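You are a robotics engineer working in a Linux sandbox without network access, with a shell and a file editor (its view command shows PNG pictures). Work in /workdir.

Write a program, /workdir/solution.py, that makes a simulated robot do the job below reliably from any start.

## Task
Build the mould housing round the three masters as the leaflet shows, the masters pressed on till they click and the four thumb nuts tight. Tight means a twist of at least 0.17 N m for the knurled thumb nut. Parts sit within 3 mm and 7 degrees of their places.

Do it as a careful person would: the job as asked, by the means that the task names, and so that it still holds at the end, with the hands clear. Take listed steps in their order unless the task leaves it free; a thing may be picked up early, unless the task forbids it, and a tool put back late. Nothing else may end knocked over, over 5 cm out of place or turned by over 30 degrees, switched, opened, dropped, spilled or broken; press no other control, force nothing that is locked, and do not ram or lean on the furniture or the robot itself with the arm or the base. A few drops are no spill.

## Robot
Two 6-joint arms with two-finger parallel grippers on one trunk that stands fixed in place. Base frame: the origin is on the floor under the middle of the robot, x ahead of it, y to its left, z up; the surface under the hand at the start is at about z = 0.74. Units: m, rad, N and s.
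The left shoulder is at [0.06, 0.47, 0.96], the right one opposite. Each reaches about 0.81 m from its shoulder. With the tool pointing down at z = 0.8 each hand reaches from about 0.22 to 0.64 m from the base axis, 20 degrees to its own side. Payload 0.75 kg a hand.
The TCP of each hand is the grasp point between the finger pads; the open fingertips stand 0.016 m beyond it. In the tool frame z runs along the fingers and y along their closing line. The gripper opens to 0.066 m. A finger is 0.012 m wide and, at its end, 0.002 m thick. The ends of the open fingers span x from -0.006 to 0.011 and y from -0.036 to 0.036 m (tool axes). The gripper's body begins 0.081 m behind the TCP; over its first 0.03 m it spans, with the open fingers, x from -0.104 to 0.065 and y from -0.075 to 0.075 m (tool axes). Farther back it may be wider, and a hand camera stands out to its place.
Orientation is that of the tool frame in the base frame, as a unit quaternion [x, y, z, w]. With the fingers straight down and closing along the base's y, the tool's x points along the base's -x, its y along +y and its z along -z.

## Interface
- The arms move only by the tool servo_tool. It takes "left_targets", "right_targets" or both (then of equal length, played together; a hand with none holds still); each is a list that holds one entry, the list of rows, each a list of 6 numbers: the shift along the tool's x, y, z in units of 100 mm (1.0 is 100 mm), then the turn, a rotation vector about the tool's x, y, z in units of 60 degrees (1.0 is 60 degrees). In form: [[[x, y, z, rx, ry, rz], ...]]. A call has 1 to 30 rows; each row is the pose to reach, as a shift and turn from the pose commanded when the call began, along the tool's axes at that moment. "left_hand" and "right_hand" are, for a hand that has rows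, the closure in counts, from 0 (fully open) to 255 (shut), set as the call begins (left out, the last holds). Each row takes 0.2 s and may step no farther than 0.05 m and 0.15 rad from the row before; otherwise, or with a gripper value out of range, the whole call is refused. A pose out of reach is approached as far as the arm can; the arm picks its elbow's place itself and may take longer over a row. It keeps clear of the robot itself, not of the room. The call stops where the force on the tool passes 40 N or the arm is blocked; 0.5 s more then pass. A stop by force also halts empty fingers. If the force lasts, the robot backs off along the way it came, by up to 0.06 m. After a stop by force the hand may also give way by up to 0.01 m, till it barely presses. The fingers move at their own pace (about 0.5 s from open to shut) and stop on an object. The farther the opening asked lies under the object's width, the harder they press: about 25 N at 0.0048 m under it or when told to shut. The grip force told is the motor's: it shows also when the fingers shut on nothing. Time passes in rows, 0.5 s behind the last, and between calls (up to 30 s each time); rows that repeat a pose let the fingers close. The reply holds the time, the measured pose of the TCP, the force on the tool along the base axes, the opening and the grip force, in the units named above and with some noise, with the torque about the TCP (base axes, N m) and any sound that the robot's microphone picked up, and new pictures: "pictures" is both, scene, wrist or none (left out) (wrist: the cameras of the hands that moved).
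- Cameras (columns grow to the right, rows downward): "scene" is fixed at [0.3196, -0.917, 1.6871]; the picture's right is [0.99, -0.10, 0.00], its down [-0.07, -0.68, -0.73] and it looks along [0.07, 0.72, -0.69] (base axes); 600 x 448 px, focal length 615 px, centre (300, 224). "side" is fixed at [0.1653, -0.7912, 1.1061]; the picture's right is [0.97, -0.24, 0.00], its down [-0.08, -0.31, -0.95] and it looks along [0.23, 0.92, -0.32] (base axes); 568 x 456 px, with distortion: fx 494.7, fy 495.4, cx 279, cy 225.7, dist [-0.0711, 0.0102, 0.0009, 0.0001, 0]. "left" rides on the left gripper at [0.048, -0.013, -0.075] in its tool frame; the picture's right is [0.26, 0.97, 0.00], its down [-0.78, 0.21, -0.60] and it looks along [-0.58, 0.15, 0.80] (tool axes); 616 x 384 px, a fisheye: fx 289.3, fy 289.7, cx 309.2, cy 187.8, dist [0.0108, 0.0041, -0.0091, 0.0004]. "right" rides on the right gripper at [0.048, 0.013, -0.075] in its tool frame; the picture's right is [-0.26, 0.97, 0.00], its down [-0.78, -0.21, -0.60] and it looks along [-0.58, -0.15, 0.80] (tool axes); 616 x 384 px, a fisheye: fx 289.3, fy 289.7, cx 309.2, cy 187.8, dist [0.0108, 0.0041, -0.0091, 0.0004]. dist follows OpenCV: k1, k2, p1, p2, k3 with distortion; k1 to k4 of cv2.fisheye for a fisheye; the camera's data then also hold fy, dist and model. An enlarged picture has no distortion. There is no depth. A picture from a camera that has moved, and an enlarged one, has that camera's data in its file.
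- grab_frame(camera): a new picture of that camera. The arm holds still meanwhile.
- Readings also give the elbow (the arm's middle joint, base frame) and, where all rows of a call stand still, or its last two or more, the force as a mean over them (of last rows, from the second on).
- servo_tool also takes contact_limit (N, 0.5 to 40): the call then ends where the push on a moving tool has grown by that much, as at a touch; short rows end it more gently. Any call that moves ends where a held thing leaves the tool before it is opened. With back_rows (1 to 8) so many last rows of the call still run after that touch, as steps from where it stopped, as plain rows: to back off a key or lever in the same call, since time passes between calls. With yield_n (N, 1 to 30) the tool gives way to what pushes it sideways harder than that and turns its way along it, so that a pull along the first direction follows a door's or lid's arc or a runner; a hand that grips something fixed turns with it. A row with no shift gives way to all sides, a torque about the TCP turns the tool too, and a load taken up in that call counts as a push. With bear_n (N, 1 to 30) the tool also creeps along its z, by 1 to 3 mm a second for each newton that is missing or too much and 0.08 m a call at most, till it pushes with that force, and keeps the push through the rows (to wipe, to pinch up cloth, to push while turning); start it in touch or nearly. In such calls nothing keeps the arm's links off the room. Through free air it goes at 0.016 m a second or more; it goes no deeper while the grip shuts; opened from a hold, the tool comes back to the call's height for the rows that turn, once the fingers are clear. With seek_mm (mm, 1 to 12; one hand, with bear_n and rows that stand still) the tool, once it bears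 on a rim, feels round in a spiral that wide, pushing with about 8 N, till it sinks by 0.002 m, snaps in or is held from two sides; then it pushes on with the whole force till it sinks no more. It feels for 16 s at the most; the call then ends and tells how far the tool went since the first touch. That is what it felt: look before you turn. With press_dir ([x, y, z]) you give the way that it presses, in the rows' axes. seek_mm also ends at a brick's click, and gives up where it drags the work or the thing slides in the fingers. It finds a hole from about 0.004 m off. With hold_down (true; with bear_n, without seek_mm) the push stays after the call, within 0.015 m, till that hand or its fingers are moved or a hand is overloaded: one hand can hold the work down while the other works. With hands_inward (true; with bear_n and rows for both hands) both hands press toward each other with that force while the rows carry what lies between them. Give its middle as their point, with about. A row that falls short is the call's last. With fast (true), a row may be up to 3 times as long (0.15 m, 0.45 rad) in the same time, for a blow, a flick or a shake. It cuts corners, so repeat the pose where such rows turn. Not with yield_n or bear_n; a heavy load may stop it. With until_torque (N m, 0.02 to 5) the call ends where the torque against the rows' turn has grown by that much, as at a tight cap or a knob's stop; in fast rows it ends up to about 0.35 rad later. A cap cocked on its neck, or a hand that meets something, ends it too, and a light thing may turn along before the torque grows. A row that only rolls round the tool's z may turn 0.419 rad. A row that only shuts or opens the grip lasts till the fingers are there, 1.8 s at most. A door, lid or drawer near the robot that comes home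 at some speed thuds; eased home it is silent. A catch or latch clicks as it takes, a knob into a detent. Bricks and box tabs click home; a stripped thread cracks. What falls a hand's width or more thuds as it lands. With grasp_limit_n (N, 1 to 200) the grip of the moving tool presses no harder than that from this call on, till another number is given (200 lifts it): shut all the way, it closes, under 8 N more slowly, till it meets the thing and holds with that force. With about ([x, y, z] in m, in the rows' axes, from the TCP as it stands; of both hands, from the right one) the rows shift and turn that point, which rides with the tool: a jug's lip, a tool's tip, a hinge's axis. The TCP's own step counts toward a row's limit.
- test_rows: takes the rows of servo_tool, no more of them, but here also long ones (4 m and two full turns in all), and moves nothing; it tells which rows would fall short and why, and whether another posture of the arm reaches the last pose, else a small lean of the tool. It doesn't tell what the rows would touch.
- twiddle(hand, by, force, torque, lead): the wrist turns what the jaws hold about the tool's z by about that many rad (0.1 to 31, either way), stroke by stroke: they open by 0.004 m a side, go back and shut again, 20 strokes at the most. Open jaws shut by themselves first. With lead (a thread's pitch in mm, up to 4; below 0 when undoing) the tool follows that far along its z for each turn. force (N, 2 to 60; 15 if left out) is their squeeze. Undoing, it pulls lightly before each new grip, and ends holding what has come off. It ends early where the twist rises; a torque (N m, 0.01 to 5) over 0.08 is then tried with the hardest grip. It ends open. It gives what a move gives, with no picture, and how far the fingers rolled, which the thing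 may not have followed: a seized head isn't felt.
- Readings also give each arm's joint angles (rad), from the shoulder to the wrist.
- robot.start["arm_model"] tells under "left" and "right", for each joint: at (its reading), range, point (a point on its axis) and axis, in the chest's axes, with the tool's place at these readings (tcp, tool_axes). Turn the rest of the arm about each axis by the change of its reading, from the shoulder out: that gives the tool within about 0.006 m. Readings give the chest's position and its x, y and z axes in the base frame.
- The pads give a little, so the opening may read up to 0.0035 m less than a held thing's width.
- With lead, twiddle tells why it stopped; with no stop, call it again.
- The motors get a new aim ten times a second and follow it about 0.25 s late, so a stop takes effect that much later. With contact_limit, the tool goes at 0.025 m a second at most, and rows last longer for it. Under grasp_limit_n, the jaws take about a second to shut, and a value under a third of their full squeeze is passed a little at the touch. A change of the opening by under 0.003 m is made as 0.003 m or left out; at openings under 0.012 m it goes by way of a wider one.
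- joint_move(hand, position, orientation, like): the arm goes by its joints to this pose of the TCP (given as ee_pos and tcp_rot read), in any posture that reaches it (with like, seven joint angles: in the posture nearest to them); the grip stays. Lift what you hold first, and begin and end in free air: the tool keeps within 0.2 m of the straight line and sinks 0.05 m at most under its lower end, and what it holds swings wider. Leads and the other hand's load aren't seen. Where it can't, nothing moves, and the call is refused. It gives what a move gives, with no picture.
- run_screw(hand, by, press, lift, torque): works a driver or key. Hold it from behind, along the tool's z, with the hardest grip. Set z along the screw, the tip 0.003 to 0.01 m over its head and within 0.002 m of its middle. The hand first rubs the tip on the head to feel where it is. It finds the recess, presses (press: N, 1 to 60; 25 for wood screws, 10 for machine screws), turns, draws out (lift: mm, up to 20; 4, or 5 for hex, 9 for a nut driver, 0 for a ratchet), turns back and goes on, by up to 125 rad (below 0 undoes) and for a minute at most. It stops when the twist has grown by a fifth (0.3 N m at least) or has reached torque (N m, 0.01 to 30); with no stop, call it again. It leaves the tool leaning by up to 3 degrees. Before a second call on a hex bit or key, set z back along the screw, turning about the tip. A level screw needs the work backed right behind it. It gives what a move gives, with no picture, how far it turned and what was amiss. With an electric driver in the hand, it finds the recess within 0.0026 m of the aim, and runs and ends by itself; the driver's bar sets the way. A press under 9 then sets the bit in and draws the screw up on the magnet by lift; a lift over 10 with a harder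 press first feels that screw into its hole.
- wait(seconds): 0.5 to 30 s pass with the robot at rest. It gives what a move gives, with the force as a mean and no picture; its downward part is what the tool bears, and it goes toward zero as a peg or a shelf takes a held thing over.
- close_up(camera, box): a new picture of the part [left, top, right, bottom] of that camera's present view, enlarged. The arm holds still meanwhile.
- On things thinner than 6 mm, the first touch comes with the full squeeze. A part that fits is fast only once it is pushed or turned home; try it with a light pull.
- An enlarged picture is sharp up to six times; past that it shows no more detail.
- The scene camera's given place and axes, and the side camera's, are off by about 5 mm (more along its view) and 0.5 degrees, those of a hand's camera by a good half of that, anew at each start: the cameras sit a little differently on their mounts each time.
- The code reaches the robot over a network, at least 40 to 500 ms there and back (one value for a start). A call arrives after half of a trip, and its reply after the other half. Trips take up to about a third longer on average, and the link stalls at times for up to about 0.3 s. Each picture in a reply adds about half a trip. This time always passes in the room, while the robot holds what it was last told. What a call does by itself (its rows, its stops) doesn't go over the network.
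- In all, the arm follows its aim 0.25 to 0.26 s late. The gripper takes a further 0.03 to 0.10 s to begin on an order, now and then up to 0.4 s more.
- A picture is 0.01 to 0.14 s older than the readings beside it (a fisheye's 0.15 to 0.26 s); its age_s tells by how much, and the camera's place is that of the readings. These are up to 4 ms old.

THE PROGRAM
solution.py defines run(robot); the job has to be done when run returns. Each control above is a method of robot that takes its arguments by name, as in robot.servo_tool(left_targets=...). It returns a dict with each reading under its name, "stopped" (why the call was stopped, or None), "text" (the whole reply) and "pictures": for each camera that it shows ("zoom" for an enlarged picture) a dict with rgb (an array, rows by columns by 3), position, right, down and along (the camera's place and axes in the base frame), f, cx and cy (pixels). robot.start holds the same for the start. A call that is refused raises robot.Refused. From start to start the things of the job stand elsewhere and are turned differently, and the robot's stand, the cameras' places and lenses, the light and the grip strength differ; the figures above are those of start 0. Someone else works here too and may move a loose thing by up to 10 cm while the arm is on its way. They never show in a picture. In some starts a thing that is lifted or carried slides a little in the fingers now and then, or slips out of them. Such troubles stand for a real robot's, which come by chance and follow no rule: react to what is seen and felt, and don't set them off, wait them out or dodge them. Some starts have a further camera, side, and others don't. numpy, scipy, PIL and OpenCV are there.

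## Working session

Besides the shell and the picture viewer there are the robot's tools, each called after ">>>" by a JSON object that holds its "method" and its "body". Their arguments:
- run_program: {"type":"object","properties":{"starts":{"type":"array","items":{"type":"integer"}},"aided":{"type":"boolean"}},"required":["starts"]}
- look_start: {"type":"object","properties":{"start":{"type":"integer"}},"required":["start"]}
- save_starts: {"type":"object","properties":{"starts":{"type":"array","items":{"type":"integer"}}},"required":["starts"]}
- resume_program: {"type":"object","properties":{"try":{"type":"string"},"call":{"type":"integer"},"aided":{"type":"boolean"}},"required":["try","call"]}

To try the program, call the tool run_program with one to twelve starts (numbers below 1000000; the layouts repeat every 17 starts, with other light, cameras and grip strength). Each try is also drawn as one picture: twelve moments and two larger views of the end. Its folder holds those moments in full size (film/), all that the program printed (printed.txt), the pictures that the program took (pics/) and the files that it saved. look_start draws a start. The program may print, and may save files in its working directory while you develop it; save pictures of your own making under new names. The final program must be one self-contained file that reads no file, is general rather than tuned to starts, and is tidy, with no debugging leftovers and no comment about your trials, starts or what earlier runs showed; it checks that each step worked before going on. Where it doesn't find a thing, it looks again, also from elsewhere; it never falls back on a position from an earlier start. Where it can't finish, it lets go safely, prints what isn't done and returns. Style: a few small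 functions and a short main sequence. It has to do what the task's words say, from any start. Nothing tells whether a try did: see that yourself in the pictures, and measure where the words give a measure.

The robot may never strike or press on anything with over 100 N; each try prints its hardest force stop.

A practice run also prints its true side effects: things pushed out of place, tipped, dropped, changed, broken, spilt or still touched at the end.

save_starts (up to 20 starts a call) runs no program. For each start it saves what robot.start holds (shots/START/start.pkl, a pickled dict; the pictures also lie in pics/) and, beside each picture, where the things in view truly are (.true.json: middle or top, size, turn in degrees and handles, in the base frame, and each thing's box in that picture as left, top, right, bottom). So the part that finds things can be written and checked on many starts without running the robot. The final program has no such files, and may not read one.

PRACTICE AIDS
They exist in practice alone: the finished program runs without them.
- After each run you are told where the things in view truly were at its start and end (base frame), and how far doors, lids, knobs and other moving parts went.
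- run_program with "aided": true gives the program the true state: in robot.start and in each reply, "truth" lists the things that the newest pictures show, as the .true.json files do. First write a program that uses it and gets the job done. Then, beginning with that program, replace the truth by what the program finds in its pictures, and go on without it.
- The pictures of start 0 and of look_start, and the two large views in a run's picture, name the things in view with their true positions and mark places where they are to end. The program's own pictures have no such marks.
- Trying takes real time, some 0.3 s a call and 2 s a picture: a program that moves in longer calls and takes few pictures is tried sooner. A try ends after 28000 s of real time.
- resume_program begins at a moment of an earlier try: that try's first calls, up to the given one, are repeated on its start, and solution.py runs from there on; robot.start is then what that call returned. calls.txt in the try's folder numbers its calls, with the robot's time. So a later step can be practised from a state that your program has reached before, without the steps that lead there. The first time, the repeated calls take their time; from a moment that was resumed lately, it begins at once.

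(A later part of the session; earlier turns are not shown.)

```bash
cd /workdir && cat src/a_math.py src/ba_shapes.py src/bb_kit.py
```

```text
import functools
import itertools

import cv2
import numpy as np
from scipy.spatial import ConvexHull
from scipy.spatial.transform import Rotation

MM = 0.001
DEG = np.pi / 180
UP = np.array([0.0, 0.0, 1.0])


class Trouble(Exception):
    """A step did not work out."""


# ---------------------------------------------------------------- rigid motions

def unit(v):
    v = np.asarray(v, float)
    return v / np.maximum(np.linalg.norm(v, axis=-1, keepdims=True), 1e-12)


def pose(p=(0, 0, 0), R=np.eye(3)):
    """The 4 x 4 matrix of a place and a rotation; stacks of either give a stack."""
    p = np.asarray(p, float)
    T = np.zeros(np.broadcast_shapes(p.shape[:-1], R.shape[:-2]) + (4, 4))
    T[..., :3, :3], T[..., :3, 3], T[..., 3, 3] = R, p, 1
    return T


def shift(x=0.0, y=0.0, z=0.0):
    return pose(np.stack(np.broadcast_arrays(x, y, z), -1))


def turn(vector):
    vector = np.asarray(vector, float)
    return pose(R=Rotation.from_rotvec(vector.reshape(-1, 3)).as_matrix().reshape(vector.shape + (3,)))


def rot_x(a):
    return turn(np.multiply.outer(a, (1, 0, 0)))


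def rot_y(a):
    return turn(np.multiply.outer(a, (0, 1, 0)))


def rot_z(a):
    return turn(np.multiply.outer(a, (0, 0, 1)))


def inv(T):
    R = np.swapaxes(T[..., :3, :3], -1, -2)
    return pose(-(R @ T[..., :3, 3:])[..., 0], R)


def apply(T, points):
    points = np.asarray(points, float)
    if points.ndim == 1:
        return T[..., :3, :3] @ points + T[..., :3, 3]
    return points @ np.swapaxes(T[..., :3, :3], -1, -2) + T[..., None, :3, 3]


def about(point, T):
    """The motion T, made about a point instead of the origin."""
    return pose(point) @ T @ pose(-np.asarray(point))


def to_vector(T):
    """Shift and rotation vector of a pose."""
    turns = Rotation.from_matrix(T[..., :3, :3].reshape(-1, 3, 3)).as_rotvec()
    return np.concatenate([T[..., :3, 3], turns.reshape(T.shape[:-2] + (3,))], -1)


def from_vector(v):
    return pose(v[..., :3], turn(v[..., 3:])[..., :3, :3])


def between(A, B, shares):
    """Poses at these shares of the straight way from A to B."""
    return A @ from_vector(np.multiply.outer(shares, to_vector(inv(A) @ B)))


def gap(A, B):
    """Distance and angle between two poses."""
    v = to_vector(inv(A) @ B)
    return np.linalg.norm(v[..., :3], axis=-1), np.linalg.norm(v[..., 3:], axis=-1)


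def swing(a, b):
    """The shortest turn that takes direction a to direction b."""
    return turn(unit(np.cross(a, b)) * np.arctan2(np.linalg.norm(np.cross(a, b)), np.dot(a, b)))


def wrap(a, period=2 * np.pi):
    return (a + period / 2) % period - period / 2


def doubt(shift_mm, turn_deg):
    """Covariance of a pose from its standard deviations, one for all axes or one for each."""
    return np.diag(np.r_[np.ones(3) * shift_mm * MM, np.ones(3) * turn_deg * DEG] ** 2)


# ---------------------------------------------------------------- shapes

class Solid:
    """A convex body, kept as its bounding planes."""

    def __init__(self, points):
        hull = ConvexHull(points)
        self.planes = np.unique(hull.equations.round(6), axis=0)
        self.corners, self.facets = hull.points[hull.vertices], hull.points[hull.simplices]
        self.middle = self.corners.mean(0)
        self.radius = np.linalg.norm(self.corners - self.middle, axis=1).max()

    def distance(self, points):
        return (points @ self.planes[:, :3].T + self.planes[:, 3]).max(-1)

    def skin(self, step):
        """Points all over the surface, no more than about a step apart."""
        points = []
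        for a, b, c in self.facets:
            n = int(max(np.linalg.norm([a - b, b - c, c - a], axis=1)) / step) + 1
            u, v = np.nonzero(np.add.outer(np.arange(n + 1), np.arange(n + 1)) <= n)
            points.append(a + np.outer(u, b - a) / n + np.outer(v, c - a) / n)
        points = np.concatenate([self.corners] + points)
        return points[np.unique(np.floor(points / step), axis=0, return_index=True)[1]]

    def hides(self, eye, points, grow):
        """Which of the points cannot be seen from the eye because of this body."""
        sight = points - eye
        to_middle = self.middle - eye
        along = np.clip(sight @ to_middle / (sight * sight).sum(1), 0, 1)
        near = np.linalg.norm(along[:, None] * sight - to_middle, axis=1) < self.radius + 2 * abs(grow)
        rate = sight[near] @ self.planes[:, :3].T
        rate[np.abs(rate) < 1e-12] = 1e-12
        meet = (grow - self.planes[:, :3] @ eye - self.planes[:, 3]) / rate
        enter = np.where(rate < 0, meet, 0).max(1)
        near[near] = enter < np.minimum(np.where(rate > 0, meet, 1).min(1), 1)
        return near


EDGE = np.dtype([("at", float, 3), ("along", float, 3), ("face", float, 3), ("other", float, 3),
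                 ("kind", int), ("tone", int)])
SMOOTH, CREASE, MARK = range(3)
TONES = ("any", "white", "red", "orange", "purple", "brass", "blue", "black")


def edge_points(starts, ends, faces, others, kind, tone, step):
    """Points strung along straight edges, each with the normals of the two faces that meet there."""
    length = np.linalg.norm(ends - starts, axis=1)
    count = np.where(length > 1e-6, np.maximum(np.round(length / step), 1), 0).astype(int)
    which = np.repeat(np.arange(len(count)), count)
    share = (np.arange(len(which)) - np.repeat(np.cumsum(count) - count, count) + 0.5) / count[which]
    edges = np.zeros(len(which), EDGE)
    edges["at"] = starts[which] + share[:, None] * (ends - starts)[which]
    edges["along"] = unit(ends - starts)[which]
    edges["face"], edges["other"] = faces[which], others[which]
    if kind is None:
        kind = np.where((edges["face"] * edges["other"]).sum(1) < 0.93, CREASE, SMOOTH)
    edges["kind"], edges["tone"] = kind, TONES.index(tone)
    return edges


def loft(rings, tone="any", step=1.5 * MM, foot=True):
    """Edges of the closed surface through a stack of anticlockwise rings, the lowest first."""
    rings = np.asarray(rings, float)
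    ahead = np.roll(rings, -1, 1)
    sides = unit(np.cross(ahead[1:] - rings[:-1], rings[1:] - ahead[:-1]))
    cap = np.broadcast_to([0, 0, 1.0], (1,) + rings.shape[1:])
    faces = np.concatenate([-cap, sides, cap])
    first = 0 if foot else 1
    around = [a[first:].reshape(-1, 3) for a in (rings, ahead, faces[1:], faces[:-1])]
    upward = [a.reshape(-1, 3) for a in (rings[:-1], rings[1:], sides, np.roll(sides, 1, 1))]
    return np.concatenate([edge_points(*lines, None, tone, step) for lines in (around, upward)])


def mark(ring, facing=1, tone="any", step=1.5 * MM):
    """Edges of a patch or an opening in a level face that looks up (1) or down (-1)."""
    ahead = np.roll(ring, -1, 0)
    normal = np.broadcast_to([0, 0, float(facing)], ring.shape)
    return edge_points(ring, ahead, normal, unit(np.cross(ahead - ring, [0, 0, 1.0])), MARK, tone, step)


def ring(outline, z, at=(0, 0)):
    """A level ring in metres from an outline, a height and a middle in millimetres."""
    outline = np.asarray(outline, float) + at
    return np.c_[outline, np.full(len(outline), z)] * MM


def circle(radius, sides=36):
    angle = np.arange(sides) * 2 * np.pi / sides
    return radius * np.c_[np.cos(angle), np.sin(angle)]


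def oblong(x, y, corner=0.0):
    """Outline of a rectangle with these half sizes and this corner radius."""
    signs = np.array([[1, 1], [-1, 1], [-1, -1], [1, -1]])
    if not corner:
        return signs * [x, y]
    arcs = [np.roll(circle(corner, 20), -5 * k, 0)[:6] for k in range(4)]
    return np.concatenate([sign * [x - corner, y - corner] + arc for sign, arc in zip(signs, arcs)])


def prism(outline, low, high, at=(0, 0)):
    return np.array([ring(outline, low, at), ring(outline, high, at)])


def lathe(profile, sides=36, at=(0, 0)):
    return np.array([ring(circle(radius, sides), z, at) for radius, z in profile])


class Shape:
    """Edges to be matched in pictures, and convex bodies for what hides or hits what."""

    def __init__(self, edges, bodies):
        self.edges = np.concatenate(edges) if edges else np.zeros(0, EDGE)
        self.solids = [Solid(np.reshape(points, (-1, 3))) for points in bodies]
        self.corners = np.concatenate([solid.corners for solid in self.solids])

    def distance(self, points):
        return np.min([solid.distance(points) for solid in self.solids], 0)

    @functools.cache
    def skin(self, step):
        points = np.concatenate([solid.skin(step) for solid in self.solids])
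        return points[self.distance(points) > -0.5 * MM]

    def hides(self, eye, points, grow):
        hidden = np.zeros(len(points), bool)
        for solid in self.solids:
            hidden |= solid.hides(eye, points, grow)
        return hidden


# ---------------------------------------------------------------- the kit, in millimetres

STUDS = np.array([[-45, 75], [-45, -75], [45, 75], [45, -75]])
STUD_TOP, POCKET_DEPTH, BOARD_DEPTH, TABLE_DEPTH = 57.3, 3, 11, 22
PEG_PITCH, PEG_TOP = 40, 6.2
FINGERTIP = np.array([3.75, 0, 15.5]) * MM


def plate_shape():
    edges = [mark(ring(oblong(67.5, 97.5, 5), 0), 1, "white", 3 * MM),
             mark(ring(oblong(3.25, 54.75), 0, (-62.5, 0)), 1, "red", 3 * MM)]
    bodies = [prism(oblong(67.5, 97.5), -BOARD_DEPTH, 0)]
    for at in STUDS:
        edges.append(mark(ring(oblong(12.88, 12.88), 0, at), 1, "any", 3 * MM))
        stud = [(2.5, 0), (2.5, STUD_TOP - 1.5), (1.3, STUD_TOP)]
        edges.append(loft(lathe(stud, 20, at), step=3 * MM, foot=False))
        bodies.append(lathe(stud[:2], 8, at))
    for y in (-PEG_PITCH, 0, PEG_PITCH):
        peg = [(3, 0), (3, PEG_TOP - 1), (2, PEG_TOP)]
        edges.append(loft(lathe(peg, 20, (0, y))))
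        bodies.append(lathe(peg[:2], 8, (0, y)))
    return Shape(edges, bodies)


def master_shape(tone, *pieces):
    """A master from pieces, each a profile and its number of sides, with the hole in its foot."""
    hole = mark(ring(circle(3.5, 24), pieces[0][0][0][1]), -1)
    return Shape([loft(lathe(profile, sides), tone) for profile, sides in pieces] + [hole],
                 [lathe(profile, min(sides, 18)) for profile, sides in pieces])


def post_shape():
    side = np.array([[12, -2.92], [6, -2.92], [6, 2.92], [12, 2.92], [12, 11.6], [11.6, 12]])
    outline = np.concatenate([side @ np.linalg.matrix_power([[0, 1], [-1, 0]], k) for k in range(4)])
    bores = [mark(ring(circle(3.5, 24), 24 * end), end) for end in (1, -1)]
    corners = [prism(oblong(4.54, 4.54), -24, 24, at) for at in oblong(7.46, 7.46)]
    return Shape([loft(prism(outline, -24, 24))] + bores, [prism(oblong(6, 6), -24, 24)] + corners)


def wall_shape(half_length):
    slab = prism(oblong(2, half_length), -22, 22)
    return Shape([loft(slab, "blue")], [slab])


def frame_shape():
    edges = [loft(prism(oblong(57, 87, 4), -3, 3), "any", 3 * MM)]
    for face in (1, -1):
        edges.append(mark(ring(oblong(33.2, 63.2, 2.5), 3 * face), face, "any", 3 * MM))
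        edges += [mark(ring(circle(3.9, 24), 3 * face, at), face) for at in STUDS]
    bars = [prism(oblong(12, 87), -3, 3, (x, 0)) for x in (45, -45)]
    return Shape(edges, bars + [prism(oblong(57, 12), -3, 3, (0, y)) for y in (75, -75)])


def nut_shape():
    disc, collar = lathe([(12.3, -2.5), (12.3, 6.5)]), lathe([(6, -6.5), (6, -2.5)])
    bores = [mark(ring(circle(2.73, 24), 6.5 * end), end) for end in (1, -1)]
    return Shape([loft(disc, "brass"), loft(collar, "brass")] + bores, [disc[:, ::2], collar[:, ::3]])


def finger_rings(half_opening, side):
    """Cross-sections of a finger in the tool's axes, from its root to its tip."""
    sections = [(-76, -22, 22, 5, 29), (-58, -30, 30, 6, 29), (-25, -15.6, 17, 3.55, 18), (15.5, -1.2, 8.7, -0.35, 1.5)]
    rings = []
    for z, left, right, inner, outer in sections:
        outline = np.array([[right, outer], [left, outer], [left, inner], [right, inner]]) + (0, half_opening)
        rings.append(ring((outline * (1, side))[::side], z))
    return np.array(rings)


def block(x, y, z):
    return np.array(list(itertools.product(x, y, z))) * MM


@functools.cache
def finger_shape(half_opening):
    fingers = [finger_rings(half_opening, side) for side in (1, -1)]
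    return Shape([loft(rings[2:], "black", foot=False) for rings in fingers],
                 [rings[k:k + 2] for rings in fingers for k in (2, 1, 0)])


def palm_shape():
    """The fingers' rail, both camera housings and the wrist."""
    rail = np.r_[block((-23, 23), (-77, 77), (-73, -112)), block((-40, 30), (-30, 30), (-85, -112))]
    cube = np.r_[block((20, 66), (-26, 26), (-86,)), block((52,), (-26, 26), (-98, -73))]
    box = np.r_[block((-122, -40), (-23, 23), (-110, -141)), block((-106,), (-23, 23), (-93,))]
    return Shape([], [rail, cube, box, block((-40, 40), (-40, 40), (-110, -240))])


PLATE, PALM = plate_shape(), palm_shape()


class Kind:
    """A kind of part: its shape about its middle, the turns that leave it the same, and how it can lie."""

    def __init__(self, name, shape, tone, spins, flips, rests):
        self.name, self.shape, self.tone, self.round = name, shape, tone, spins == 24
        self.likes = (rot_z(np.arange(spins) * 2 * np.pi / spins) @ rot_y(np.arange(flips) * np.pi)[:, None]).reshape(-1, 4, 4)
        self.rests = [self.grounded(rot_y(tilt * DEG) @ rot_z(spin * DEG)) for tilt, spin in rests]
        self.half = np.abs(shape.corners).max(0)

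    def grounded(self, T):
        return shift(z=-apply(T, self.shape.corners)[:, 2].min()) @ T


EGG_PROFILE = [(12.2, -17), (12.2, -7), (12.94, -5), (12.94, -1), (12.5, 3), (11.1, 7), (9.84, 10), (7.8, 13),
               (5.6, 15), (3.55, 16.3), (1, 17)]
EGG = Kind("egg", master_shape("orange", (EGG_PROFILE, 36)), "orange", 24, 1, [(0, 0), (105, 0)])
CONE = Kind("cone", master_shape("red", ([(12, -18), (12, -7.7), (3.3, 17), (2.6, 18)], 36)), "red", 24, 1, [(0, 0), (109, 0)])
CRYSTAL = Kind("crystal", master_shape("purple", ([(11.1, -18), (11.1, -10.1)], 36), ([(13, -10.1), (13, 6.9), (0.3, 18)], 6)),
               "purple", 6, 1, [(0, 0), (90, 30)])
POST = Kind("post", post_shape(), "any", 4, 2, [(0, 0), (90, 0)])
LONG_WALL = Kind("long wall", wall_shape(68), "blue", 2, 2, [(0, 0), (90, 0)])
SHORT_WALL = Kind("short wall", wall_shape(38), "blue", 2, 2, [(0, 0), (90, 0)])
FRAME = Kind("frame", frame_shape(), "any", 2, 2, [(0, 0)])
NUT = Kind("nut", nut_shape(), "brass", 24, 1, [(0, 0), (90, 0), (180, 0)])
```

```bash
cd /workdir && cat src/c_vision.py src/d_arm.py
```

```text
# ---------------------------------------------------------------- pictures

class View:
    """A picture and its camera; T takes the camera's axes (right, down, along) to the base frame."""

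    def __init__(self, picture):
        self.rgb = picture["rgb"]
        axes = np.c_[picture["right"], picture["down"], picture["along"]]
        self.T = pose(picture["position"], Rotation.from_matrix(axes).as_matrix())
        self.focal = np.array([picture["f"], picture.get("fy", picture["f"])])
        self.centre = np.array([picture["cx"], picture["cy"]]) - 0.5
        self.fisheye = picture.get("model") == "fisheye"
        self.dist = picture.get("dist", np.zeros(4))
        self.size = np.array(self.rgb.shape[1::-1])
        self.screens = []

    def bend(self, a):
        k = self.dist
        if self.fisheye:
            return a * (1 + a ** 2 * (k[0] + a ** 2 * (k[1] + a ** 2 * (k[2] + a ** 2 * k[3]))))
        return a * (1 + a ** 2 * (k[0] + a ** 2 * k[1]))

    def project(self, points):
        """Pixels of points given in the camera's axes."""
        off = np.maximum(np.hypot(points[..., 0], points[..., 1]), 1e-9)
        if self.fisheye:
            a = np.minimum(np.arctan2(off, points[..., 2]), 1.4)
        else:
            a = np.minimum(off / np.maximum(points[..., 2], 1e-6), 1.7)
        return points[..., :2] * (self.bend(a) / off)[..., None] * self.focal + self.centre

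    def pixels(self, points):
        return self.project(apply(inv(self.T), points))

    def rays(self, pixels):
        """Directions in the base frame in which these pixels look."""
        flat = (np.asarray(pixels, float) - self.centre) / self.focal
        bent = np.maximum(np.linalg.norm(flat, axis=-1, keepdims=True), 1e-9)
        a = bent
        for _ in range(5):
            a = a + bent - self.bend(a)
        a = a if self.fisheye else np.arctan(a)
        return np.concatenate([flat / bent * np.sin(a), np.cos(a)], -1) @ self.T[:3, :3].T

    def ground(self, pixels, height):
        """Where the pixels' rays meet a level plane."""
        rays = self.rays(pixels)
        return self.T[:3, 3] + rays * (height - self.T[2, 3]) / np.minimum(rays[..., 2:], -1e-3)

    def inside(self, pixels, margin=3):
        return ((pixels > margin) & (pixels < self.size - 1 - margin)).all(-1)

    def sample(self, pixels, image=None):
        image = self.rgb if image is None else image
        grid = np.asarray(pixels, np.float32).reshape(len(pixels), -1, 2)
        colours = cv2.remap(image, grid, None, cv2.INTER_LINEAR, borderMode=cv2.BORDER_REPLICATE)
        return colours.reshape(pixels.shape[:-1] + image.shape[2:]).astype(np.float32)

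    def flatten(self, low, high, height, grain):
        """The picture as a map of a level plane (rows along x), and where that map is not hidden."""
        x, y = (np.arange(a, b, grain) for a, b in zip(low, high))
        points = np.stack(np.broadcast_arrays(x[:, None], y, height), -1)
        coarse = points[2::4, 2::4]
        seen = self.clear(coarse.reshape(-1, 3), grow=2 * MM).reshape(coarse.shape[:2]).astype(np.uint8)
        seen = cv2.resize(cv2.erode(seen, None), points.shape[1::-1], interpolation=cv2.INTER_NEAREST)
        return self.sample(self.pixels(points)), seen > 0

    def clear(self, points, screens=(), grow=1.0 * MM):
        """Which points of the base frame are in the picture and not behind one of the screens."""
        seen = self.inside(self.pixels(points))
        for shape, T in list(screens) + self.screens:
            back = inv(T)
            seen[seen] = ~shape.hides(apply(back, self.T[:3, 3]), apply(back, points[seen]), grow)
        return seen


def tone_level(colours, tone):
    """How much of a tone the colours have, on about the scale of the grey levels."""
    r, g, b = np.moveaxis(colours, -1, 0)
    light = 40 + (r + g + b) / 3
    if tone == "white":
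        return np.minimum(np.minimum(r, g), b)
    if tone == "black":
        return -1.5 * np.maximum(np.maximum(r, g), b)
    excess = {"red": r - np.maximum(g, b), "orange": r - b, "purple": (r + b) / 2 - g,
              "brass": (r + g) / 2 - b, "blue": b - r}[tone]
    return 120 * excess / light


def visible_edges(view, shape, T, screens=(), limit=500):
    """The shape's edge points that show in the view, their pixels and their outward normals there."""
    edges, eye = shape.edges, apply(inv(T), view.T[:3, 3])
    sight = unit(eye - edges["at"])
    a, b = (sight * edges["face"]).sum(1), (sight * edges["other"]).sum(1)
    outline = (a > 0) != (b > 0)
    shows = np.choose(edges["kind"], [outline, (a > 0) | (b > 0), a > 0.1])
    shows &= np.abs((sight * edges["along"]).sum(1)) < 0.97
    edges, outline = edges[shows], outline[shows]
    shows = view.clear(apply(T, edges["at"]), screens)
    shows[shows] = ~shape.hides(eye, edges["at"][shows], -0.15 * MM)
    keep = np.flatnonzero(shows)[::int(shows.sum() // limit) + 1]
    edges = edges[keep]
    edges["tone"][~outline[keep] & (edges["kind"] == CREASE) & (edges["tone"] != 1)] = 0
    local = inv(view.T) @ T
    at = view.project(apply(local, edges["at"]))
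    normal = unit(view.project(apply(local, edges["at"] + 0.1 * MM * edges["along"])) - at) @ [[0, -1], [1, 0]]
    outward = np.where((edges["kind"] == MARK)[:, None] | (edges["tone"] == 1)[:, None],
                       edges["other"], edges["face"] + edges["other"])
    outward = view.project(apply(local, edges["at"] + 0.1 * MM * outward)) - at
    return edges, at, normal * np.where((outward * normal).sum(1) < 0, -1, 1)[:, None]


def edge_strength(view, edges, at, normal, reach):
    """Contrast across each edge point, for every pixel from -reach to reach along its normal."""
    steps = np.arange(-reach - 1, reach + 2)
    line = at[:, None] + steps[:, None] * normal[:, None]
    side = normal[:, None, ::-1] * [1, -1]
    colours = sum(view.sample(line + k * side) for k in (-1.5, 0, 1.5)) / 3
    strength = np.linalg.norm(colours[:, 2:] - colours[:, :-2], axis=2) / np.sqrt(3)
    for tone in set(edges["tone"]) - {0}:
        mine = edges["tone"] == tone
        level = tone_level(colours[mine], TONES[tone])
        strength[mine] = np.maximum(level[:, :-2] - level[:, 2:], 0)
    return strength * view.inside(line[:, 1:-1], 1)


def edge_peaks(strength, count=4):
    """Offsets and weights of the strongest steps in each row."""
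    left, mid, right = strength[:, :-2], strength[:, 1:-1], strength[:, 2:]
    height = np.where((mid > left) & (mid >= right) & (mid > 4), mid, 0)
    offset = np.arange(mid.shape[1]) - mid.shape[1] // 2 + 0.5 * (right - left) / np.maximum(2 * mid - left - right, 1e-3)
    best = np.argsort(-height, 1)[:, :count]
    height = np.take_along_axis(height, best, 1)
    return np.take_along_axis(offset, best, 1), height ** 2 / (height ** 2 + 15 ** 2)


def edge_rates(view, T, points, normal):
    """How far the edge points move along their normals for each small motion of the pose."""
    local = inv(view.T) @ T
    at = view.project(apply(local, points))
    moves = [np.broadcast_to(axis, points.shape) for axis in np.eye(3)] + [np.cross(axis, points) for axis in np.eye(3)]
    moved = view.project(apply(local, points + 1e-5 * np.array(moves)))
    return ((moved - at) * normal).sum(2).T / 1e-5


class Fit:
    """A pose found in pictures: support is the share of the edge points that were seen where expected."""

    def __init__(self, T, support=0.0, count=0, information=None):
        self.T, self.support, self.count, self.information = T, support, count, information


def fit_pose(views, shape, T, spread, screens=(), reaches=(14, 7, 4)):
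    """Refine a shape's pose on its edges; spread is the doubt (6 x 6 covariance) in its own axes."""
    prior, expected = np.linalg.inv(spread), T
    for reach in reaches:
        rates, offsets, weights = [], [], []
        for view in views:
            edges, at, normal = visible_edges(view, shape, T, screens)
            if len(edges):
                offset, weight = edge_peaks(edge_strength(view, edges, at, normal, reach))
                rates.append(edge_rates(view, T, edges["at"], normal))
                offsets.append(offset)
                weights.append(weight)
        if sum(map(len, rates)) < 12:
            return Fit(expected, information=prior)
        rates, offsets, weights = map(np.concatenate, (rates, offsets, weights))
        drift, step = to_vector(inv(expected) @ T), np.zeros(6)
        for width in np.geomspace(reach / 2.5, max(reach / 8, 0.6), 7):
            miss = offsets - (rates @ step)[:, None]
            share = weights * np.exp(-0.5 * (miss / width) ** 2)
            share /= share.sum(1, keepdims=True) + 0.1
            trust = share.sum(1) / (2.5 * width) ** 2
            information = rates.T @ (rates * trust[:, None])
            pull = rates.T @ (share * offsets).sum(1) / (2.5 * width) ** 2
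            step = np.linalg.solve(information + prior, pull - prior @ drift)
        T = T @ from_vector(step)
    support = (weights * np.exp(-0.5 * (offsets - (rates @ step)[:, None]) ** 2)).max(1).mean()
    return Fit(T, support, len(rates), information)


def nudged(view, shape, guesses, reach, screens=()):
    """The guess whose edges match best when it is slid across the picture by up to reach pixels."""
    stride = max(reach // 18, 2)
    blurred = cv2.GaussianBlur(view.rgb.astype(np.float32), (0, 0), 0.7 * stride)
    slides = np.mgrid[-reach:reach + 1:stride, -reach:reach + 1:stride].reshape(2, -1).T
    slopes, best = {}, (-1, guesses[0], slides[0] * 0)
    for T in guesses:
        edges, at, normal = visible_edges(view, shape, T, screens, 150)
        score = np.zeros(len(slides))
        for tone in set(edges["tone"]):
            if tone not in slopes:
                level = tone_level(blurred, TONES[tone]) if tone else blurred.mean(2)
                slopes[tone] = np.dstack(np.gradient(level)[::-1]) * stride
            mine = edges["tone"] == tone
            pixels = at[mine] + slides[:, None]
            fall = -(view.sample(pixels, slopes[tone]) * normal[mine]).sum(2)
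            score += (np.clip(fall if tone else 0.6 * abs(fall), 0, 20 if tone else 10) * view.inside(pixels)).sum(1)
        score /= len(edges) + 20
        if score.max() > best[0]:
            best = score.max(), T, slides[score.argmax()]
    _, T, slide = best
    middle = view.pixels(T[:3, 3])
    rays = view.rays(np.array([middle, middle + slide]))
    return pose((rays[1] - rays[0]) * np.linalg.norm(T[:3, 3] - view.T[:3, 3])) @ T


# ---------------------------------------------------------------- arms

UPPER_ARM, ELBOW_OFFSET, FOREARM, HAND = 0.3, 0.05955, 0.3, 0.19975
JOINT_LOW = np.array([-2.9, -1.7, 0.33, -2.7, 0.2, -2.95])
JOINT_HIGH = np.array([2.9, 1.2, 3.0, 2.7, 2.12, 2.95])
OPENING = 66 * MM


def forward(shoulder, q):
    """Tool pose at these six joint angles."""
    q = np.moveaxis(q, -1, 0)
    elbow = pose(shoulder) @ rot_z(q[0]) @ rot_y(q[1]) @ shift(ELBOW_OFFSET, 0, UPPER_ARM)
    wrist = elbow @ rot_y(q[2]) @ rot_z(q[3]) @ shift(z=FOREARM)
    return wrist @ rot_y(q[4]) @ rot_z(q[5]) @ shift(z=HAND)


def backward(shoulder, T):
    """Joint angles for a tool pose, with the elbow up."""
    x, y, z = np.moveaxis(T[..., :3, 3] - HAND * T[..., :3, 2] - shoulder, -1, 0)
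    upper, slant = np.hypot(ELBOW_OFFSET, UPPER_ARM), np.arctan2(ELBOW_OFFSET, UPPER_ARM)
    bend = np.arccos(np.clip((x * x + y * y + z * z - upper ** 2 - FOREARM ** 2) / (2 * upper * FOREARM), -1, 1))
    waist = np.arctan2(y, x)
    lift = np.arctan2(np.hypot(x, y), z) - np.arctan2(FOREARM * np.sin(bend), upper + FOREARM * np.cos(bend)) - slant
    R = inv(rot_z(waist) @ rot_y(lift + bend + slant)) @ T
    return np.stack([waist, lift, bend + slant, np.arctan2(R[..., 1, 2], R[..., 0, 2]),
                     np.arccos(np.clip(R[..., 2, 2], -1, 1)), np.arctan2(R[..., 2, 1], -R[..., 2, 0])], -1)


def corrected(shoulder, T, errors):
    """Where the tool truly is at a reading, given the errors of the joints' zeros and of the shoulder's place."""
    return forward(shoulder + errors[6:], backward(shoulder, T) + errors[:6])


def hand_down(p, roll=0.0, lean=0.0, heading=0.0):
    """The tool pointing down, its camera toward the robot; then rolled, and leaned toward a heading."""
    return pose(p) @ rot_z(heading) @ rot_y(-lean) @ rot_z(roll - heading) @ rot_y(np.pi)


class Arm:
    """One arm. All poses are true ones: the readings and commands are corrected by the joints' offsets."""

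    def __init__(self, robot, name):
        self.robot, self.name, self.reply = robot, name, robot.start
        self.side = 1 if name == "left" else -1
        self.shoulder = np.array([0.06, 0.47 * self.side, 0.96])
        self.errors, self.held, self.hold = np.zeros(9), None, None
        self.aim = self.reading()
        self.lens = View(robot.start["pictures"][name])
        self.eye = inv(self.aim) @ self.lens.T

    def reading(self):
        turned = Rotation.from_quat(self.reply[self.name + "_tcp_rot"]).as_matrix()
        return pose(self.reply[self.name + "_ee_pos"], turned)

    def corrected(self, T):
        return corrected(self.shoulder, T, self.errors)

    @property
    def tool(self):
        return self.corrected(self.reading())

    @property
    def target(self):
        return self.corrected(self.aim)

    @property
    def width(self):
        return self.reply[self.name + "_width"]

    @property
    def fingers(self):
        return finger_shape(round(self.width / 2 / MM))

    def joints(self, T):
        return backward(self.shoulder + self.errors[6:], T) - self.errors[:6]

    def slack(self, T):
        """How far the joints stay from their limits at these poses; below zero is out of reach."""
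        q = self.joints(T)
        return np.minimum(q - JOINT_LOW, JOINT_HIGH - q).min(-1)

    def play(self, poses, opening=None, **options):
        """Command a run of poses, one for each row."""
        if opening is not None:
            options[self.name + "_hand"] = int(round(255 * np.clip(1 - opening / OPENING, 0, 1)))
        aims = forward(self.shoulder, self.joints(np.reshape(poses, (-1, 4, 4))))
        for part in np.array_split(aims, (len(aims) + 29) // 30):
            rows = to_vector(inv(self.aim) @ part) / np.repeat([0.1, np.pi / 3], 3)
            self.reply = self.robot.servo_tool(**{self.name + "_targets": [rows.tolist()]}, **options)
            if self.reply["stopped"]:
                self.aim = self.reading()
                return False
            self.aim = part[-1]
        return True

    def way(self, start, end, step=0.04, angle=0.13):
        """Poses along the even motion of all joints from one pose to another."""
        shoulder = self.shoulder + self.errors[6:]
        q = backward(shoulder, np.array([start, end]))
        count = 1
        while True:
            poses = forward(shoulder, np.linspace(q[0], q[1], count + 1))
            steps, angles = gap(poses[:-1], poses[1:])
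            excess = max(steps.max() / step, angles.max() / angle)
            if excess <= 1:
                return poses[1:]
            count = int(np.ceil(count * excess))

    def view(self, picture):
        """A picture from this hand's camera, with the camera's true place and the fingers in front of it."""
        view = View(picture)
        view.read, view.T, view.screens = self.reading(), self.tool @ self.eye, [(self.fingers, self.tool)]
        return view

    def look(self, points=None, margin=12):
        """A picture, enlarged round the points if some are given."""
        if points is None:
            return self.view(self.robot.grab_frame(camera=self.name)["pictures"][self.name])
        pixels = np.clip(self.lens.project(apply(inv(self.tool @ self.eye), points)), 0, self.lens.size)
        half = np.clip(np.ptp(pixels, axis=0).max() / 2 + margin, 55, 170)
        middle = np.clip((pixels.min(0) + pixels.max(0)) / 2, half, self.lens.size - half)
        box = [int(edge) for edge in np.r_[middle - half, middle + half]]
        return self.view(self.robot.close_up(camera=self.name, box=box)["pictures"]["zoom"])
```

```bash
cd /workdir && cat src/e_calib.py src/f_scene.py src/g_bench.py exp/lib.py exp/e1.py
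```

```text
# ---------------------------------------------------------------- calibration on the base plate

PLATE_HEIGHT = 0.762
BENCH_LOW, BENCH_HIGH = np.array([0.2, -0.45]), np.array([0.8, 0.6])


def spot_plate(view, grain=3 * MM):
    """A first guess at the plate: a white oblong with a red stripe, on green."""
    colours, seen = view.flatten(BENCH_LOW, BENCH_HIGH, PLATE_HEIGHT, grain)
    r, g, b = np.moveaxis(colours, -1, 0)
    green = g - (r + b) / 2 > 0.08 * (g + 40)
    red = tone_level(colours, "red") > 40
    white = (colours.min(2) > 0.6 * np.percentile(g[seen], 90)) & ~green
    maps = [np.float32(seen * (mask - 0.4)) for mask in (white, green, red)]
    offsets = np.mgrid[-45:46, -45:46].transpose(1, 2, 0) * grain / MM
    best = (-np.inf, None)
    for yaw in np.arange(0, 360, 6) * DEG:
        x, y = np.moveaxis(offsets @ rot_z(yaw)[:2, :2], -1, 0)
        outside = np.maximum(abs(x) - 67.5, abs(y) - 97.5)
        patches = [(outside < -3) & (outside > -22), (outside > 3) & (outside < 22), (abs(x + 62) < 5) & (abs(y) < 55)]
        score = sum(weight * cv2.filter2D(image, -1, np.float32(patch / patch.sum()))
                    for weight, image, patch in zip((1, 1, 0.7), maps, patches))
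        if score.max() > best[0]:
            at = BENCH_LOW + np.array(np.unravel_index(score.argmax(), score.shape)) * grain
            best = score.max(), shift(*at, PLATE_HEIGHT) @ rot_z(yaw)
    return best[1]


def sight_plate(view, guess):
    """Fit the plate in a picture from a camera whose place is still some degrees off."""
    sight = guess[:3, 3] - view.T[:3, 3]
    guesses = [pose(sight * farther) @ about(guess[:3, 3], turn(unit(sight) * roll * DEG)) @ guess
               for farther in (0, -0.05, 0.05) for roll in range(-8, 9, 2)]
    start = nudged(view, PLATE, guesses, int(0.14 * view.focal[0]))
    return fit_pose([view], PLATE, start, doubt(20, 8), reaches=(24, 14, 7, 4))


def fit_fingers(arm, views):
    """Find the camera's true place on the hand from how the fingers look."""
    for view in views:
        view.T, view.screens = arm.eye, []
    starts = [shift(z=z * MM) for z in (0, -4, 4, -8, 8)]
    fits = [fit_pose(views, arm.fingers, nudged(views[0], arm.fingers, [T], 40), doubt(4, 0.002), reaches=(14, 7, 4, 4))
            for T in starts]
    best = max(fits, key=lambda fit: fit.support)
    if best.support < 0.4:
        raise Trouble("the fingers are not seen")
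    return inv(best.T) @ arm.eye


class Calibration:
    """The errors of both arms and the plate's pose, from sightings of the plate."""

    SPREAD = np.r_[np.full(6, 0.03), np.full(3, 1.5 * MM), 0.15 * MM, 0.15 * MM, 0.4 * MM, np.full(3, 0.004)]

    def __init__(self, arms, plate):
        self.arms, self.eyes = arms, [arm.eye for arm in arms]
        self.sightings = [[] for _ in arms]
        self.x = np.r_[plate[:3, 3], np.arctan2(plate[1, 0], plate[0, 0]), np.zeros(15 * len(arms))]

    @property
    def plate(self):
        return pose(self.x[:3]) @ rot_z(self.x[3])

    @staticmethod
    def eye(first, errors):
        return about(FINGERTIP, from_vector(errors[9:])) @ first

    def add(self, arm, view, fit):
        seen = inv(view.T) @ fit.T
        spread = np.linalg.inv(fit.information + np.linalg.inv(doubt(20, 8))) + doubt(0.25, 0.07)
        self.sightings[self.arms.index(arm)].append((view.read, seen, np.linalg.cholesky(np.linalg.inv(spread)).T))

    def misses(self, x):
        plate, own = pose(x[:3]) @ rot_z(x[3]), x[4:].reshape(-1, 15)
        parts = [(own / self.SPREAD).ravel(), [(x[2] - PLATE_HEIGHT) / 0.005]]
        for arm, eye, errors, sightings in zip(self.arms, self.eyes, own, self.sightings):
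            if sightings:
                read, seen, weight = map(np.array, zip(*sightings))
                camera = corrected(arm.shoulder, read, errors[:9]) @ self.eye(eye, errors)
                parts.append((weight @ to_vector(inv(plate) @ camera @ seen)[..., None]).ravel())
        return np.concatenate(parts)

    def solve(self, rounds=4):
        for softness in np.geomspace(30, 2.5, rounds):
            miss = self.misses(self.x)
            rates = np.array([self.misses(self.x + 1e-6 * step) - miss for step in np.eye(len(self.x))]).T / 1e-6
            weight = 1 / np.hypot(1, miss / softness)
            self.x = self.x - np.linalg.solve(rates.T @ (rates * weight[:, None]), rates.T @ (miss * weight))
        for arm, eye, errors in zip(self.arms, self.eyes, self.x[4:].reshape(-1, 15)):
            arm.errors, arm.eye = errors[:9], self.eye(eye, errors)


# ---------------------------------------------------------------- the scene and what may hit what

BOARD, TABLE_EDGE, LEAFLET_EDGE = (-180, 110, 330), -213, 158
RACKS = [(SHORT_WALL, -85), (SHORT_WALL, -30), (LONG_WALL, 25), (LONG_WALL, 80)]
RACK_Y, FRAME_REST = -225, (40, 230)
TALLEST = 70 * MM


def fittings_shape():
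    """The wooden blocks that hold the walls and the rails under the frame, in the plate's axes."""
    blocks = [prism(oblong(4.7, 5.8), -BOARD_DEPTH, 1, (x + 7.2 * a, RACK_Y + 0.72 * b * kind.half[1] / MM))
              for kind, x in RACKS for a in (1, -1) for b in (1, -1)]
    rails = [prism(oblong(60, 6), -BOARD_DEPTH, 1, np.add(FRAME_REST, (0, y))) for y in (40, -40)]
    return Shape([], blocks + rails)


FITTINGS = fittings_shape()


class Thing:
    def __init__(self, kind, T):
        self.kind, self.T, self.slot = kind, T, None

    @property
    def corners(self):
        return apply(self.T, self.kind.shape.corners)


def ground_height(x, y):
    """Height of the board or the table at places given in the plate's axes."""
    on_board = (x > BOARD[0] * MM) & (x < BOARD[1] * MM) & (abs(y) < BOARD[2] * MM)
    return -np.where(on_board, BOARD_DEPTH, TABLE_DEPTH) * MM


class Relief:
    """A height map of everything in the way, widened by each of a few margins."""

    LOW, SIZE, MARGINS = np.array([-0.45, -0.6]), (850, 1200), (1, 3, 7)

    def __init__(self, plate, things, blind=False):
        self.back = inv(plate)
        x, y = np.ix_(*(low + np.arange(n) * MM for low, n in zip(self.LOW, self.SIZE)))
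        self.heights = np.float32(ground_height(x, y))
        for shape, T in [(PLATE, plate), (FITTINGS, plate)] + [(thing.kind.shape, thing.T) for thing in things]:
            self.stamp(apply(self.back @ T, shape.skin(0.7 * MM)))
        if blind:
            self.heights[:] = TALLEST + 20 * MM
        self.heights = np.maximum(self.heights, np.float32(2.5 * (x - LEAFLET_EDGE * MM) - TABLE_DEPTH * MM))
        discs = [cv2.getStructuringElement(cv2.MORPH_ELLIPSE, (2 * m + 1,) * 2) for m in self.MARGINS]
        self.maps = [cv2.dilate(self.heights, disc) for disc in discs]

    def cells(self, points):
        cells = ((points[..., :2] - self.LOW) / MM + 0.5).astype(np.int32)
        return np.clip(cells[..., 0], 0, self.SIZE[0] - 1), np.clip(cells[..., 1], 0, self.SIZE[1] - 1)

    def stamp(self, points):
        np.maximum.at(self.heights, self.cells(points), np.float32(points[:, 2]))

    def room(self, poses, points):
        """For each pose, with how many of the margins the points that ride on it stay clear."""
        levels = []
        for part in np.array_split(poses, len(poses) // 200 + 1):
            moved = apply(self.back @ part, points)
            cells = self.cells(moved)
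            levels.append(sum((moved[..., 2] > heights[cells]).all(-1).astype(int) for heights in self.maps))
        return np.concatenate(levels)


@functools.cache
def hand_points(half_opening):
    """Points on the hand, those of the palm set out a little."""
    palm = [solid.skin(7 * MM) for solid in PALM.solids]
    palm = [points + 3 * MM * unit(points - solid.middle) for points, solid in zip(palm, PALM.solids)]
    fingers = [solid.skin(step * MM) for solid, step in zip(finger_shape(half_opening).solids, (3, 6, 7) * 2)]
    return np.concatenate(fingers + palm)


# ---------------------------------------------------------------- moving about

class Bench:
    """The two arms and what is known of the things before them."""

    def __init__(self, robot):
        self.robot, self.arms = robot, [Arm(robot, name) for name in ("left", "right")]
        self.things, self.blind, self.calibration = [], True, None

    @property
    def plate(self):
        return self.calibration.plate if self.calibration else shift(0.47, 0, PLATE_HEIGHT)

    def other(self, arm):
        return self.arms[arm is self.arms[0]]

    def relief(self, *without):
        held = [arm.held for arm in self.arms]
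        return Relief(self.plate, [t for t in self.things if t not in without and t not in held], self.blind)


def load_points(arm):
    points = hand_points(round(arm.width / 2 / MM))
    if arm.held is None:
        return points
    return np.r_[points, apply(arm.hold, arm.held.kind.shape.skin(4 * MM))]


def rest_pose(arm):
    return hand_down((0.22, 0.44 * arm.side, 1.0))


def raised(arm, T, height):
    """A pose this much higher, drawn in toward the shoulder as far as the arm's reach demands."""
    inward = unit((arm.shoulder - T[:3, 3]) * (1, 1, 0))
    poses = pose(height * UP + np.outer(np.arange(0, 0.1, 0.005), inward)) @ T
    return poses[np.argmax(arm.slack(poses) > 0.02)]


def route(bench, arm, goal):
    """A clear way to a pose: straight by the joints, or over the top."""
    relief, points, start = bench.relief(), load_points(arm), arm.target
    best = (0, None)
    for rise, drop in sorted(itertools.product((0, 0.03, 0.06, 0.1, 0.16), repeat=2), key=sum):
        stops = [start] + [raised(arm, T, h) for T, h in ((start, rise), (goal, drop)) if h] + [goal]
        fine = np.concatenate([arm.way(a, b, 8 * MM, 0.05) for a, b in zip(stops, stops[1:])])
        room = relief.room(fine, points)
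        inner = relief.room(shift(z=-10 * MM) @ fine, points)[4:-4]
        level = room.min() and room.min() + min(inner, default=3)
        if level > best[0]:
            best = level, stops
        if level >= min(room[0], room[-1]) + 3:
            break
    if not best[0]:
        raise Trouble("no clear way for the " + arm.name + " arm")
    return np.concatenate([arm.way(a, b) for a, b in zip(best[1], best[1][1:])])


def travel(bench, arm, goal, opening=None):
    if not arm.play(np.r_[route(bench, arm, goal), [goal] * 2], opening):
        raise Trouble("the " + arm.name + " arm was stopped on its way")


def park(bench, arm):
    if gap(arm.target, rest_pose(arm))[0] > 0.03:
        travel(bench, arm, rest_pose(arm))


def viewpoints(bench, arm, point, distances, leans=(0, 20, 40)):
    """Poses within reach and clear of everything in which the camera sees a point just past the fingertips."""
    heading = np.arctan2(*(point - arm.shoulder)[1::-1])
    poses = np.array([hand_down((0, 0, 0), heading + roll * DEG, lean * DEG, heading + side * DEG)
                      for roll in range(-150, 151, 30) for lean in leans for side in (-50, 0, 50)[lean == 0:3 - (lean == 0)]])
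    sight = unit(FINGERTIP - arm.eye[:3, 3])
    poses = np.concatenate([pose(point - apply(poses, arm.eye[:3, 3] + distance * sight)) @ poses for distance in distances])
    poses = poses[arm.slack(poses) > 0.08]
    return poses[bench.relief().room(shift(z=-10 * MM) @ poses, load_points(arm)) == 3]


def find_plate(bench, arm):
    """Look down from one place after another till the plate is seen, stripe and all."""
    for x, y, roll in [(0.3, 0.15, 0), (0.4, 0.2, -0.4), (0.28, 0.05, 0.3), (0.36, 0.33, -0.8), (0.42, 0.1, -1.2)]:
        T = hand_down((x, y * arm.side, 1.06), roll * arm.side, 0.15, -0.7 * arm.side)
        if arm.slack(T) < 0:
            continue
        travel(bench, arm, T)
        view = arm.look()
        guess = spot_plate(view)
        fits = [sight_plate(view, guess @ rot_z(half_turn)) for half_turn in (0, np.pi)]
        stripes = [apply(fit.T, np.linspace((-62.5, -50, 0), (-62.5, 50, 0), 21) * MM) for fit in fits]
        reds = [(view.clear(s) & (tone_level(view.sample(view.pixels(s)), "red") > 30)).sum() for s in stripes]
        if max(reds) > 7 and fits[np.argmax(reds)].support > 0.55:
            return fits[np.argmax(reds)].T
    raise Trouble("the base plate is not found")


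def calibrate(bench, arm, count=8):
    """Sight the plate from postures that differ as much as possible, and solve for the arm's errors."""
    poses = viewpoints(bench, arm, bench.plate[:3, 3], (0.21, 0.26), (0, 15, 30, 45))
    joints = arm.joints(poses) * (3, 3, 3, 2, 2, 1)
    chosen = [np.argmin(abs(joints[:, 5]))]
    while len(chosen) < count:
        chosen.append(np.linalg.norm(joints[:, None] - joints[chosen], axis=2).min(1).argmax())
    views = []
    for T in poses[sorted(chosen, key=lambda k: joints[k, 5])]:
        travel(bench, arm, T)
        views.append(arm.look(apply(arm.tool, arm.fingers.corners[arm.fingers.corners[:, 2] > 0]), 35))
    fits = [sight_plate(view, bench.plate) for view in views]
    good = [(view, fit) for view, fit in zip(views, fits) if fit.support > 0.55]
    if len(good) < count / 2 + 1:
        raise Trouble("the plate is seen too seldom to calibrate the " + arm.name + " arm")
    for view, fit in good:
        bench.calibration.add(arm, view, fit)
    bench.calibration.eyes[bench.arms.index(arm)] = fit_fingers(arm, views[::3])
    bench.calibration.solve()


import pickle, time, os
np.set_printoptions(precision=2,suppress=True,linewidth=200)
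KINDS={'egg':EGG,'cone':CONE,'crystal':CRYSTAL,'post':POST,'long':LONG_WALL,'short':SHORT_WALL,'frame':FRAME,'nut':NUT}
def v6(T): return to_vector(T)*([1000]*3+[1/DEG]*3)
def save_state(bench,f):
    pickle.dump(dict(cal=(bench.calibration.x,bench.calibration.eyes,bench.calibration.sightings),arms=[(a.errors,a.eye,a.aim,a.hold,bench.things.index(a.held) if a.held else None) for a in bench.arms],lens=[a.lens for a in []],
      things=[(t.kind.name,t.T,t.slot) for t in bench.things],pics={k:v for k,v in bench.robot.start['pictures'].items()}),open(f,'wb'))
def load_state(robot,f):
    S=pickle.load(open(f,'rb')); robot.start['pictures']=S['pics']; b=Bench(robot); b.blind=False
    b.calibration=Calibration(b.arms,np.eye(4)); b.calibration.x,b.calibration.eyes,b.calibration.sightings=S['cal']
    for n,T,sl in S['things']:
        t=Thing([k for k in KINDS.values() if k.name==n][0],T); t.slot=sl; b.things.append(t)
    for a,(e,eye,aim,hold,k) in zip(b.arms,S['arms']): a.errors,a.eye,a.aim,a.hold=e,eye,aim,hold; a.held=None if k is None else b.things[k]
    return b
NS=[0]
def snap(view,items=(),tag=''):
    im=view.rgb[...,::-1].copy()
    for k,(shape,T) in enumerate(items):
        e,at,n=visible_edges(view,shape,T,[x for x in items if x[1] is not T],limit=1500)
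        for p in at: cv2.circle(im,(int(p[0]*16),int(p[1]*16)),10,[(255,0,255),(0,255,255),(255,255,0)][k%3],-1,cv2.LINE_AA,4)
    cv2.putText(im,tag,(5,18),0,.6,(0,0,255),2); NS[0]+=1; cv2.imwrite('s%03d.jpg'%NS[0],im)
def run(robot):
    bench=Bench(robot); L,R=bench.arms; t0=time.time()
    park(bench,R)
    bench.calibration=Calibration(bench.arms,find_plate(bench,L)); print('plate',v6(bench.plate))
    calibrate(bench,L); park(bench,L); calibrate(bench,R); park(bench,R)
    C=bench.calibration; print('plate',v6(bench.plate),C.x[4:].reshape(2,-1)*1000,np.std(C.misses(C.x)[31:]),time.time()-t0,time.process_time(),R.reply['time'])
    tr=robot.start['truth']; fr=[t for t in tr if 'frame' in t['name']][0]['centre']
    B=bench.plate@inv(shift(fr[0]-.04,fr[1]-.23,.762))
    for t in tr:
        k=[v for n,v in KINDS.items() if n in t['name']][0]
        bench.things.append(Thing(k,B@pose(t['centre'])@rot_z((t['yaw']+90)*DEG)@rot_y(t['tilt']*DEG)))
    save_state(bench,'state.pkl')
```

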